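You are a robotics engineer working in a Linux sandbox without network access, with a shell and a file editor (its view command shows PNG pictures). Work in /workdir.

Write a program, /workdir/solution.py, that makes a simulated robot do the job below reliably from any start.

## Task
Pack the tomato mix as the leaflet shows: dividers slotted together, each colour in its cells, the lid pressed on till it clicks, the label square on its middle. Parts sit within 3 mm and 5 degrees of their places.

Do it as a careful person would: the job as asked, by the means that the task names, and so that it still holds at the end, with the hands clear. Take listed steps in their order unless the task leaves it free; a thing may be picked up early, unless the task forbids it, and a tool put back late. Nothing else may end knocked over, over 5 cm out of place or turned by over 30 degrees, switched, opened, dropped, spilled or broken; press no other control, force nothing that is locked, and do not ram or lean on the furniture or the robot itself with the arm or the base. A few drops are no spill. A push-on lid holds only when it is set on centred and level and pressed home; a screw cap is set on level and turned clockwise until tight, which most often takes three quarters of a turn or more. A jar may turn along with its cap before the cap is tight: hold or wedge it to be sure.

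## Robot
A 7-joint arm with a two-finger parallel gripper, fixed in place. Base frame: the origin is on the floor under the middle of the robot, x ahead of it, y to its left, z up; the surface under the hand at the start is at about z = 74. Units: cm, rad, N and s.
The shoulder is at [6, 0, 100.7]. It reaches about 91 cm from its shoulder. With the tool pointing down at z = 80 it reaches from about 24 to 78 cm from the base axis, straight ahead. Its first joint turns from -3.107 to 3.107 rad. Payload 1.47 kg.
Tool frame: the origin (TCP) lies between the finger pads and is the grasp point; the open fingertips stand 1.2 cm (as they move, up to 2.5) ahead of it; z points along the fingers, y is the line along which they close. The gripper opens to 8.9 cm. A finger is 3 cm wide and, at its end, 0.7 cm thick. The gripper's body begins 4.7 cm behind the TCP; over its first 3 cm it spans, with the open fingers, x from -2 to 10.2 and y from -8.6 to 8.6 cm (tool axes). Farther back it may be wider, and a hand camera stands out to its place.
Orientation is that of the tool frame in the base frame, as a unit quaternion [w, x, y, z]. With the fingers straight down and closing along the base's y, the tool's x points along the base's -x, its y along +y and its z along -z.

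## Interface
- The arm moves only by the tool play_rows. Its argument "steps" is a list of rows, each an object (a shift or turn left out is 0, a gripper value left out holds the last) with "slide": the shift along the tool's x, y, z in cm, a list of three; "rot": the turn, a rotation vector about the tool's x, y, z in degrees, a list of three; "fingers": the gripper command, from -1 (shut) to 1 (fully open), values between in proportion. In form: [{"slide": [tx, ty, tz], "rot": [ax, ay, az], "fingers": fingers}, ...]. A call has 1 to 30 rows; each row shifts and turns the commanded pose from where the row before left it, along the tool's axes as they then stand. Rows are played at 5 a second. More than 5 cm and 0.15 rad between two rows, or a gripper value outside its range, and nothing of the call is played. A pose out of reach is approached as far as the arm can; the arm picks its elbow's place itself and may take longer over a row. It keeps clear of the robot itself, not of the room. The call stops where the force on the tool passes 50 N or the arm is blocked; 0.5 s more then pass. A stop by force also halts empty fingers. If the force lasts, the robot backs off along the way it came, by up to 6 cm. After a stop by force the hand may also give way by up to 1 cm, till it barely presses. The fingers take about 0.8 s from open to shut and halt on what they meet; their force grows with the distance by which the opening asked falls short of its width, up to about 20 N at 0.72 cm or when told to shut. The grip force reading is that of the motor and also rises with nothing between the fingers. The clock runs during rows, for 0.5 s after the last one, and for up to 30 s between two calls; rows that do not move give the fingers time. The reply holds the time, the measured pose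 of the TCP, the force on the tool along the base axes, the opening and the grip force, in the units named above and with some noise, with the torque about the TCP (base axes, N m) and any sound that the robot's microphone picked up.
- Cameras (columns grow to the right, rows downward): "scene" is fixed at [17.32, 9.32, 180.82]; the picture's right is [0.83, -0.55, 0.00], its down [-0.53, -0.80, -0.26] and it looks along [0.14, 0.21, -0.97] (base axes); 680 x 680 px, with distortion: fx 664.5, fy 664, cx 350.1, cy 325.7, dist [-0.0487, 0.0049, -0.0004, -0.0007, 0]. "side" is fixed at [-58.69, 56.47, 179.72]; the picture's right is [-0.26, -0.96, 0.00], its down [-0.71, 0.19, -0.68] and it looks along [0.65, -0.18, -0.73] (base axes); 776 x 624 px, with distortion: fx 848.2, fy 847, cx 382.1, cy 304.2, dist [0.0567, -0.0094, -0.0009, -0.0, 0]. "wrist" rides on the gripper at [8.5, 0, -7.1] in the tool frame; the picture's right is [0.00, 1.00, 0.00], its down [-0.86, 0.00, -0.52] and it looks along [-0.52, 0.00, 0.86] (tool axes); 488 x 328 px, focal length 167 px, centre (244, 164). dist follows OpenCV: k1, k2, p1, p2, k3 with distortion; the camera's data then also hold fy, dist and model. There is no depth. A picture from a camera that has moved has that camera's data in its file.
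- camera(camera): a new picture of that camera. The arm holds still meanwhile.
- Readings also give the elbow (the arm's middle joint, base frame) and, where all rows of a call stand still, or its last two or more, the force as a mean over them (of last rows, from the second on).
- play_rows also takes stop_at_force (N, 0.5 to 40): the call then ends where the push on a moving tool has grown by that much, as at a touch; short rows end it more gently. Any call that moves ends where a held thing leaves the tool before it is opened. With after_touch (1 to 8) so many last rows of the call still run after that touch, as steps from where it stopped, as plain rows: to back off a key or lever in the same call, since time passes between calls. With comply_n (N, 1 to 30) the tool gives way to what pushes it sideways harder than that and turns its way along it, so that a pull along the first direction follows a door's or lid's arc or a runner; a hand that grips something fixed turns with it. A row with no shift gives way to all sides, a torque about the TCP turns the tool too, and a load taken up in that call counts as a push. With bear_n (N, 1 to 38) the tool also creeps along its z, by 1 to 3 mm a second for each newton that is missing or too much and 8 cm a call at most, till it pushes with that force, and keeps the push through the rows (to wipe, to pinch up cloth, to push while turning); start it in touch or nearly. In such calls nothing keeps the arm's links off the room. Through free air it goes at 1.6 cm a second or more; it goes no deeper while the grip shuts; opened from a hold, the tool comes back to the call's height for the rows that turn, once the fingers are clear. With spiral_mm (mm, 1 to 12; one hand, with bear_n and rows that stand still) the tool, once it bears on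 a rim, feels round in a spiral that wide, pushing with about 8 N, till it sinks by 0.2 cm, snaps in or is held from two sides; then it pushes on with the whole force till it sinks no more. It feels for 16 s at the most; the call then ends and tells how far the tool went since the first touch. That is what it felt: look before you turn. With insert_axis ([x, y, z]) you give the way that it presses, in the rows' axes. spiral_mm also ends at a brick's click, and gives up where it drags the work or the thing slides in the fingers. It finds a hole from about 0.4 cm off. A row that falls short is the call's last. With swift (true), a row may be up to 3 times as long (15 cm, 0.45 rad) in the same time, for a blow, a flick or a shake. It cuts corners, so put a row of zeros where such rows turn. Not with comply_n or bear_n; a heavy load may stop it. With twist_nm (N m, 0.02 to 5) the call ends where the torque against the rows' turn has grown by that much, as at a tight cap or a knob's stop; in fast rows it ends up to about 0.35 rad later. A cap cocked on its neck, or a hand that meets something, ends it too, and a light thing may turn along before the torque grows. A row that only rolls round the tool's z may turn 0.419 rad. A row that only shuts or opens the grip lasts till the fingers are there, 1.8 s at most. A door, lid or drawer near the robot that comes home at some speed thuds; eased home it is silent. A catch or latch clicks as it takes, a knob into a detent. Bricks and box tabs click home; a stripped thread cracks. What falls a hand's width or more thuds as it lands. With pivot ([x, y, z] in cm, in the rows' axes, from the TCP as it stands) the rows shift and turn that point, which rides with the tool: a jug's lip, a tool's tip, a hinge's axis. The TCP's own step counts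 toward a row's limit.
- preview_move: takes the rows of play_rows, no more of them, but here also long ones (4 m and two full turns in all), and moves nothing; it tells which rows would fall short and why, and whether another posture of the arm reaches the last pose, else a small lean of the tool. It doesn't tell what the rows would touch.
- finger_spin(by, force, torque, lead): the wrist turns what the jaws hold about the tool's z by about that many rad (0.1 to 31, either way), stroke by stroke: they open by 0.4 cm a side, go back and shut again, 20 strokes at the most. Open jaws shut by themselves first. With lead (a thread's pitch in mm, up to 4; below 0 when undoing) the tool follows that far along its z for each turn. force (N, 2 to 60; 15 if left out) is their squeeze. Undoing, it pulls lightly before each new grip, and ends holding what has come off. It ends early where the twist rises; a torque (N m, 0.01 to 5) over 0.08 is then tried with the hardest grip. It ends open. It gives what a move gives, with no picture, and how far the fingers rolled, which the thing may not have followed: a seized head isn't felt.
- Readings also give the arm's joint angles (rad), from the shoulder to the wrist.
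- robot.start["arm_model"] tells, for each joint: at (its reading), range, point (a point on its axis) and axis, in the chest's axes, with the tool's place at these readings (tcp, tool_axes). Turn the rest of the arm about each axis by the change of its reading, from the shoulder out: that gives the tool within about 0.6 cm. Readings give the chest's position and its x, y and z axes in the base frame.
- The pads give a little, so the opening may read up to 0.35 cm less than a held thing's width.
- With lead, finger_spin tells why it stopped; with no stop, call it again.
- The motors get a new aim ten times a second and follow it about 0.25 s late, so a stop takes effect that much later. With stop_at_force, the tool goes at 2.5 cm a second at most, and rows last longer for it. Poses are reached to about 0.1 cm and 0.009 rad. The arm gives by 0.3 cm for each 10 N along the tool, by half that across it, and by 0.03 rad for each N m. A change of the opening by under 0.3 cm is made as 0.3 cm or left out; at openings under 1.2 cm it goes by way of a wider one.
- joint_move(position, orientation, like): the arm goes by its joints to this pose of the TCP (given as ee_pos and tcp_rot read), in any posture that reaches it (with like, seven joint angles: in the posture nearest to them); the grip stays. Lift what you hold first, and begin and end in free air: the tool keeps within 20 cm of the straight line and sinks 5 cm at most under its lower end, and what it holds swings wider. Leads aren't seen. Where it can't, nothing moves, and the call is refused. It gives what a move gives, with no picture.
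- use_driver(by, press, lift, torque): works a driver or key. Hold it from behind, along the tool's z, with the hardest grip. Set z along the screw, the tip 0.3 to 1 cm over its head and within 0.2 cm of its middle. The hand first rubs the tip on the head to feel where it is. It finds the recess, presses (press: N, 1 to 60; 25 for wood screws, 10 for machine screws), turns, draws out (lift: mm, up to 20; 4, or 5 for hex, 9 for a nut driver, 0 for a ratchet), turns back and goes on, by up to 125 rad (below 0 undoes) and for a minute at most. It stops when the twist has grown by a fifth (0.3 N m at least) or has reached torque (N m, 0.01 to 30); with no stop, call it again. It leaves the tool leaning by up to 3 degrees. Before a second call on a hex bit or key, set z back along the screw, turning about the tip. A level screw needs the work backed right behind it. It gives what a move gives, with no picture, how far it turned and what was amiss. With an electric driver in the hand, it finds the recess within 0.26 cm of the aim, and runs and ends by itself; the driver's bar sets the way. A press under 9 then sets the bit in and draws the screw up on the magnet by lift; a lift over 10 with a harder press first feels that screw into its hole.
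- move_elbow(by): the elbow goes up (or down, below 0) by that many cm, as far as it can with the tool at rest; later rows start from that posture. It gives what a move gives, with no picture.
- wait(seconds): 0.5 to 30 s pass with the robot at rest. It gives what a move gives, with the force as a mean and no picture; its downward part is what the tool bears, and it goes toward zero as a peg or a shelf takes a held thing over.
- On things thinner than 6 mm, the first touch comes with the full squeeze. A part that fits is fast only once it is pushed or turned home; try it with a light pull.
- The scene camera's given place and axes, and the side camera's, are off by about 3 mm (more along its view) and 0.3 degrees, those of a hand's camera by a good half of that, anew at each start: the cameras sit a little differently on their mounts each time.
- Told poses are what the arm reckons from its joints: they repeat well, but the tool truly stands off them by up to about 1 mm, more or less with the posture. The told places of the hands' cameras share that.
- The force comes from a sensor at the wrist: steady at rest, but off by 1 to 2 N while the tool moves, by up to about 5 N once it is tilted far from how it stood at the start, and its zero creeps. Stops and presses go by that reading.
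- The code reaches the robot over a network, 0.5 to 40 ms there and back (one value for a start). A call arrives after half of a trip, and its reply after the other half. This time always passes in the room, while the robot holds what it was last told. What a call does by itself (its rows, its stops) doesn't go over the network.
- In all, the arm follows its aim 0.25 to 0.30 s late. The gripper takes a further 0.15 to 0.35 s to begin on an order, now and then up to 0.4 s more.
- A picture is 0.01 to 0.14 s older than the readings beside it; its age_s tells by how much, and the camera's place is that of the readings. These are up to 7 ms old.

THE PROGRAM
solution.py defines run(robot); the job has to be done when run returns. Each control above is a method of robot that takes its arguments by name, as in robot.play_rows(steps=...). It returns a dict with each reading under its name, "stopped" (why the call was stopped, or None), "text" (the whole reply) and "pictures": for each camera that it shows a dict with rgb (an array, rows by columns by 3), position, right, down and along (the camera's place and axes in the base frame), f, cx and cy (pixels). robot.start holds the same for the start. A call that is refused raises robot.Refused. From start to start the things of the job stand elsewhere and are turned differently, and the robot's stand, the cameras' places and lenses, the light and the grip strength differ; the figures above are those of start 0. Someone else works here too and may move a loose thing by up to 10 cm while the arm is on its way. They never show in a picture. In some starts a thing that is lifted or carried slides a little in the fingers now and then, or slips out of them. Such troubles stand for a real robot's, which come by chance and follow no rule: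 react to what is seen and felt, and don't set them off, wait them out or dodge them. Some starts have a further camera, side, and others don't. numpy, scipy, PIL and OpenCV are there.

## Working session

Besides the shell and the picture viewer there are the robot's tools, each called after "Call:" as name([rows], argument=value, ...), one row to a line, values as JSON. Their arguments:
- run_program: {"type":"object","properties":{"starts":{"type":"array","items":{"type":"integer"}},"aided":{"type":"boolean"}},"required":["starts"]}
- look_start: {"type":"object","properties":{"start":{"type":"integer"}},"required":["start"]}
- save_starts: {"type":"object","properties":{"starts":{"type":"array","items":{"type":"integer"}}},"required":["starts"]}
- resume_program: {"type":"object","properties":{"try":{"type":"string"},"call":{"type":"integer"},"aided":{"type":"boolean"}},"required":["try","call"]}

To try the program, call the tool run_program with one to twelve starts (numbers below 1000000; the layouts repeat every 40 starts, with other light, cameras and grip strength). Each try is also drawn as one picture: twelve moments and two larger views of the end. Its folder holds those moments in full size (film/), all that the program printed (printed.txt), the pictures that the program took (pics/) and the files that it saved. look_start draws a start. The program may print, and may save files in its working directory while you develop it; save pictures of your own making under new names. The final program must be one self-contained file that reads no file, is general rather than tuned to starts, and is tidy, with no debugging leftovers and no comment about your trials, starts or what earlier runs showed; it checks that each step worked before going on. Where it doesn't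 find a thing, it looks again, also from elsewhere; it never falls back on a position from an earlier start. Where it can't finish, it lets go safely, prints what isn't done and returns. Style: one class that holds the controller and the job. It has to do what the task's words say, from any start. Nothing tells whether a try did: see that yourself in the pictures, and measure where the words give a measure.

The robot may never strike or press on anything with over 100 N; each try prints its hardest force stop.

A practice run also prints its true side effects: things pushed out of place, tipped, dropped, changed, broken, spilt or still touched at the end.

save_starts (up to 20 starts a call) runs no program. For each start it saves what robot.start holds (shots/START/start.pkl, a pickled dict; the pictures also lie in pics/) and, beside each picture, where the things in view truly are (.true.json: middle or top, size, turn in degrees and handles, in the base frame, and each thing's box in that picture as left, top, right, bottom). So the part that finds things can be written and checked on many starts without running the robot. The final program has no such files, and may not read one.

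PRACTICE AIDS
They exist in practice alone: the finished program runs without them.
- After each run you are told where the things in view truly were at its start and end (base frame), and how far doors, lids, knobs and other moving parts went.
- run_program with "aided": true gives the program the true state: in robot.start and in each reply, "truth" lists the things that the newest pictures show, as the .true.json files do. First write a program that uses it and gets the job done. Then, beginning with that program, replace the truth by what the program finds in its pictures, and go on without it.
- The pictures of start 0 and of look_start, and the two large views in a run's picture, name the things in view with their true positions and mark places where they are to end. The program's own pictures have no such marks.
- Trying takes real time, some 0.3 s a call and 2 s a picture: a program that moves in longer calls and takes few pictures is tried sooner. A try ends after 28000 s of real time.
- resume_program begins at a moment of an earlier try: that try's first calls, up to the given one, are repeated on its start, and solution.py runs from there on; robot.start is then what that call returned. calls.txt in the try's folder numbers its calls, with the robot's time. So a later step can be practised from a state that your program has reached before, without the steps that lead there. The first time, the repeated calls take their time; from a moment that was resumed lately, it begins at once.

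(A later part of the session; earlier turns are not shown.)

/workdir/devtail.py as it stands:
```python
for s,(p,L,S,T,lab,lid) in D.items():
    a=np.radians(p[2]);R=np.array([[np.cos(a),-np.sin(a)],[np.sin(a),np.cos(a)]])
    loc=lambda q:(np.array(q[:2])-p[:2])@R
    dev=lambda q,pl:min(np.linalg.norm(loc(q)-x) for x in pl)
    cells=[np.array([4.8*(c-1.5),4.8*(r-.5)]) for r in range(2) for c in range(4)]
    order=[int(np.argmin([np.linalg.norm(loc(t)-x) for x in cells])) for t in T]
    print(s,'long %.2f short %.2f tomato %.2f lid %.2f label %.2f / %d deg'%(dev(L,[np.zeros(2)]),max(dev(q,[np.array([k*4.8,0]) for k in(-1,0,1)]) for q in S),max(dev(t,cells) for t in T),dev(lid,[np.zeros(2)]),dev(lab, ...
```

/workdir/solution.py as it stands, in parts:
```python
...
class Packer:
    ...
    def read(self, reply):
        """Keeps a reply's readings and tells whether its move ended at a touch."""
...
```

```bash
cd /workdir && python3 - <<'EOF'
D='''import numpy as np
D={
164:((30.5,41.1,-45),(30.5,41.1),[(30.5,41.1),(27.1,44.6),(33.9,37.7)],[(23.8,44.5),(37.4,37.6),(27.1,48.0),(33.9,34.3),(30.5,37.7),(30.6,44.5),(33.9,41.0),(27.2,41.2)],(30.6,41.1,-42),(30.5,41.1)),
165:((33.9,37.7,-45),(33.9,37.7),[(30.5,41.2),(33.9,37.7),(37.4,34.3)],[(27.1,41.2),(40.6,34.3),(30.6,44.5),(37.3,31.0),(34.0,34.3),(33.8,41.0),(37.3,37.7),(30.5,37.7)],(33.9,37.7,-45),(33.9,37.7)),
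166:((34.0,37.6,-45),(34.0,37.6),[(34.0,37.6),(30.6,41.1),(37.4,34.2)],[(27.2,41.0),(40.8,34.1),(30.7,44.4),(37.4,30.8),(34.1,34.3),(34.0,41.0),(37.5,37.6),(30.7,37.7)],(34.1,37.8,-45),(34.0,37.6)),
167:((55.4,7.4,-90),(55.4,7.3),[(55.4,12.2),(55.4,7.3),(55.4,2.5)],[(53.1,14.5),(57.8,.1),(57.9,14.6),(53.0,.2),(53.1,4.9),(57.8,9.6),(57.9,4.9),(53.1,9.7)],(55.4,7.4,-90),(55.4,7.4)),
168:((55.4,37.5,-45),(55.4,37.5),[(51.9,41.0),(58.8,34.0),(55.4,37.5)],[(48.5,40.8),(62.2,34.0),(52.0,44.2),(58.8,30.6),(55.4,34.0),(55.5,40.8),(58.8,37.5),(52.0,37.5)],(55.5,37.5,-45),(55.4,37.5)),
169:((33.9,44.8,-45),(33.9,44.7),[(33.9,44.7),(37.4,41.3),(30.5,48.2)],[(27.1,48.1),(40.6,41.3),(30.5,51.6),(37.2,38.0),(34.0,41.3),(34.0,48.1),(37.3,44.7),(30.7,44.8)],(34.0,44.7,-45),(33.9,44.8)),
170:((37.6,33.9,-45),(37.6,33.9),[(34.1,37.4),(37.6,34.0),(41.0,30.5)],[(30.7,37.2),(44.5,30.6),(34.2,40.8),(41.0,27.2),(37.6,30.5),(37.6,37.3),(41.0,33.9),(34.3,34.0)],(37.6,33.9,-44),(37.6,33.9)),
171:((30.3,41.2,-45),(30.3,41.2),[(26.9,44.6),(30.3,41.2),(33.7,37.8)],[(23.6,44.6),(37.0,37.8),(27.1,48.0),(33.8,34.4),(30.5,37.8),(30.4,44.5),(33.8,41.0),(27.0,41.2)],(30.4,41.2,-45),(30.3,41.2)),
172:((37.7,34.0,-45),(37.7,33.9),[(34.3,37.4),(37.7,34.0),(41.1,30.5)],[(30.9,37.4),(44.4,30.5),(34.3,40.8),(41.0,27.2),(37.7,30.5),(37.8,37.4),(41.0,34.0),(34.2,34.1)],(37.6,33.9,-45),(37.7,34.0)),
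173:((45.4,2.5,-90),(45.4,2.5),[(45.5,-2.3),(45.4,2.5),(45.4,7.4)],[(43.1,9.7),(47.9,-4.7),(47.9,9.8),(43.1,-4.7),(43.2,.1),(47.9,5.0),(47.9,.1),(43.0,4.9)],(45.5,2.5,-90),(45.4,2.5)),
174:((51.7,41.1,-45),(51.7,41.1),[(48.3,44.5),(51.7,41.1),(55.1,37.7)],[(44.9,44.6),(58.6,37.6),(48.3,47.8),(55.2,34.4),(51.8,37.7),(51.8,44.5),(55.1,41.2),(48.4,41.1)],(51.7,41.2,-45),(51.7,41.1)),
175:((37.6,41.1,-45),(37.6,41.1),[(41.0,37.7),(37.6,41.1),(34.1,44.6)],[(30.7,44.5),(44.3,37.7),(34.1,47.9),(41.0,34.3),(37.6,37.7),(37.6,44.4),(41.0,41.0),(34.2,41.0)],(37.6,41.0,-45),(37.6,41.1)),
176:((45.6,-2.6,-90),(45.6,-2.5),[(45.6,2.3),(45.7,-7.4),(45.6,-2.5)],[(43.3,4.7),(48.1,-9.7),(48.0,4.7),(43.3,-9.8),(43.3,-5.0),(48.0,-.1),(48.1,-4.9),(43.3,-.2)],(45.6,-2.6,-90),(45.6,-2.6)),
177:((48.2,37.6,-45),(48.2,37.6),[(51.6,34.1),(44.8,41.0),(48.2,37.6)],[(41.5,41.0),(55.0,34.1),(44.7,44.3),(51.6,30.8),(48.2,34.2),(48.2,41.0),(51.6,37.5),(44.9,37.6)],(48.2,37.6,-45),(48.2,37.6)),
178:((48.1,37.6,-45),(48.1,37.7),[(44.7,41.1),(48.1,37.6),(51.5,34.3)],[(41.3,41.1),(54.8,34.3),(44.6,44.5),(51.4,30.9),(48.1,34.2),(48.1,41.1),(51.5,37.6),(44.6,37.8)],(48.0,37.6,-45),(48.1,37.6)),
179:((45.6,2.5,-90),(45.6,2.5),[(45.6,7.4),(45.6,-2.3),(45.7,2.5)],[(43.3,9.7),(48.1,-4.7),(48.0,9.7),(43.2,-4.7),(43.2,.1),(48.1,4.9),(48.1,.1),(43.3,4.9)],(45.7,2.5,-90),(45.6,2.5)),
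}
'''
open('dev84.py','w').write(D+open('devtail.py').read())
from PIL import Image
import glob
ims=[]
for s in range(152,180):
    f=sorted(glob.glob(f'/workdir/runs/08[234]_start{s}/pics/*wrist.png'))[-1]
    i=Image.open(f).convert('RGB'); w,h=i.size
    ims.append(i.crop((w//2-100,10,w//2+100,240)))
m=Image.new('RGB',(200*7,230*4))
for k,i in enumerate(ims): m.paste(i,((k%7)*200,(k//7)*230))
m.save('/workdir/ends084.png')
EOF
python3 dev84.py
for d in runs/08[1-4]_start*; do n=$(grep -vc "is packed" $d/printed.txt); [ $n -gt 0 ] && echo "$d: $(grep -v 'is packed' $d/printed.txt | tr '\n' ';')"; cmp -s solution.py $d/solution.py || echo differs $d; done
grep -l "slipped" runs/08[1-4]_start*/printed.txt | wc -l
```

```text
164 long 0.00 short 0.11 tomato 0.15 lid 0.00 label 0.10 / 3 deg [0, 7, 4, 3, 2, 5, 6, 1]
165 long 0.00 short 0.11 tomato 0.14 lid 0.00 label 0.00 / 0 deg [0, 7, 4, 3, 2, 5, 6, 1]
166 long 0.00 short 0.11 tomato 0.14 lid 0.00 label 0.22 / 0 deg [0, 7, 4, 3, 2, 5, 6, 1]
167 long 0.10 short 0.10 tomato 0.20 lid 0.00 label 0.00 / 0 deg [0, 7, 4, 3, 2, 5, 6, 1]
168 long 0.00 short 0.15 tomato 0.15 lid 0.00 label 0.10 / 0 deg [0, 7, 4, 3, 2, 5, 6, 1]
169 long 0.10 short 0.15 tomato 0.19 lid 0.00 label 0.14 / 0 deg [0, 7, 4, 3, 2, 5, 6, 1]
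170 long 0.00 short 0.15 tomato 0.15 lid 0.00 label 0.00 / 1 deg [0, 7, 4, 3, 2, 5, 6, 1]
171 long 0.00 short 0.01 tomato 0.23 lid 0.00 label 0.10 / 0 deg [0, 7, 4, 3, 2, 5, 6, 1]
172 long 0.10 short 0.11 tomato 0.15 lid 0.00 label 0.14 / 0 deg [0, 7, 4, 3, 2, 5, 6, 1]
173 long 0.00 short 0.10 tomato 0.20 lid 0.00 label 0.10 / 0 deg [0, 7, 4, 3, 2, 5, 6, 1]
174 long 0.00 short 0.01 tomato 0.15 lid 0.00 label 0.10 / 0 deg [0, 7, 4, 3, 2, 5, 6, 1]
175 long 0.00 short 0.15 tomato 0.11 lid 0.00 label 0.10 / 0 deg [0, 7, 4, 3, 2, 5, 6, 1]
176 long 0.10 short 0.10 tomato 0.14 lid 0.00 label 0.00 / 0 deg [0, 7, 4, 3, 2, 5, 6, 1]
177 long 0.00 short 0.11 tomato 0.14 lid 0.00 label 0.00 / 0 deg [0, 7, 4, 3, 2, 5, 6, 1]
178 long 0.10 short 0.11 tomato 0.23 lid 0.00 label 0.10 / 0 deg [0, 7, 4, 3, 2, 5, 6, 1]
179 long 0.00 short 0.10 tomato 0.10 lid 0.00 label 0.10 / 0 deg [0, 7, 4, 3, 2, 5, 6, 1]
runs/081_start144: lid: it slipped out of the fingers;letting go: it slipped out of the fingers;lid: it does not click;lid: it is not seen on the punnet;lid: the fingers missed it;lid: it slipped out of the fingers;
runs/081_start146: long divider: it slipped out of the fingers;
runs/081_start147: long divider: it slipped out of the fingers;short divider 3: it slipped out of the fingers;
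runs/081_start148: lid: it slipped out of the fingers;lid: it slipped out of the fingers;
runs/081_start150: lid: it slipped out of the fingers;
runs/082_start153: short divider 1: it slipped out of the fingers;
runs/082_start160: long divider: it slipped out of the fingers;lid: it slipped out of the fingers;
runs/082_start163: lid: the fingers met something on the way down;
runs/083_start166: lid: it slipped out of the fingers;
runs/083_start167: long divider: it slipped out of the fingers;long divider: it slipped out of the fingers;
runs/084_start174: lid: it slipped out of the fingers;
runs/084_start176: lid: it is not in the fingers;
runs/084_start178: short divider 3: it slipped out of the fingers;lid: it is not seen on the punnet;
runs/084_start179: long divider: it slipped out of the fingers;short divider 1: it slipped out of the fingers;lid: it slipped out of the fingers;
12
```

View /workdir/ends084.png

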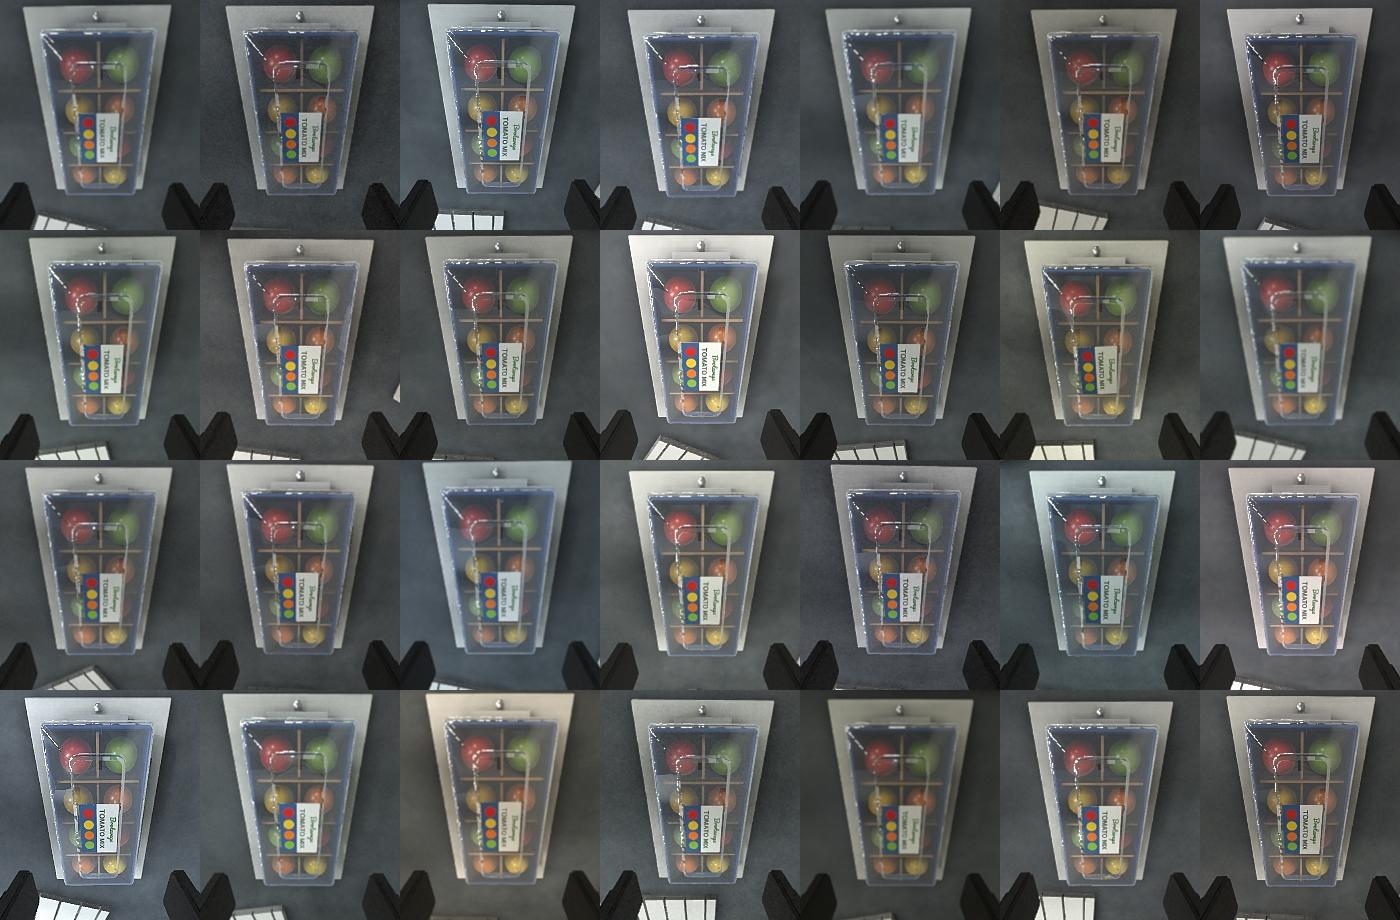

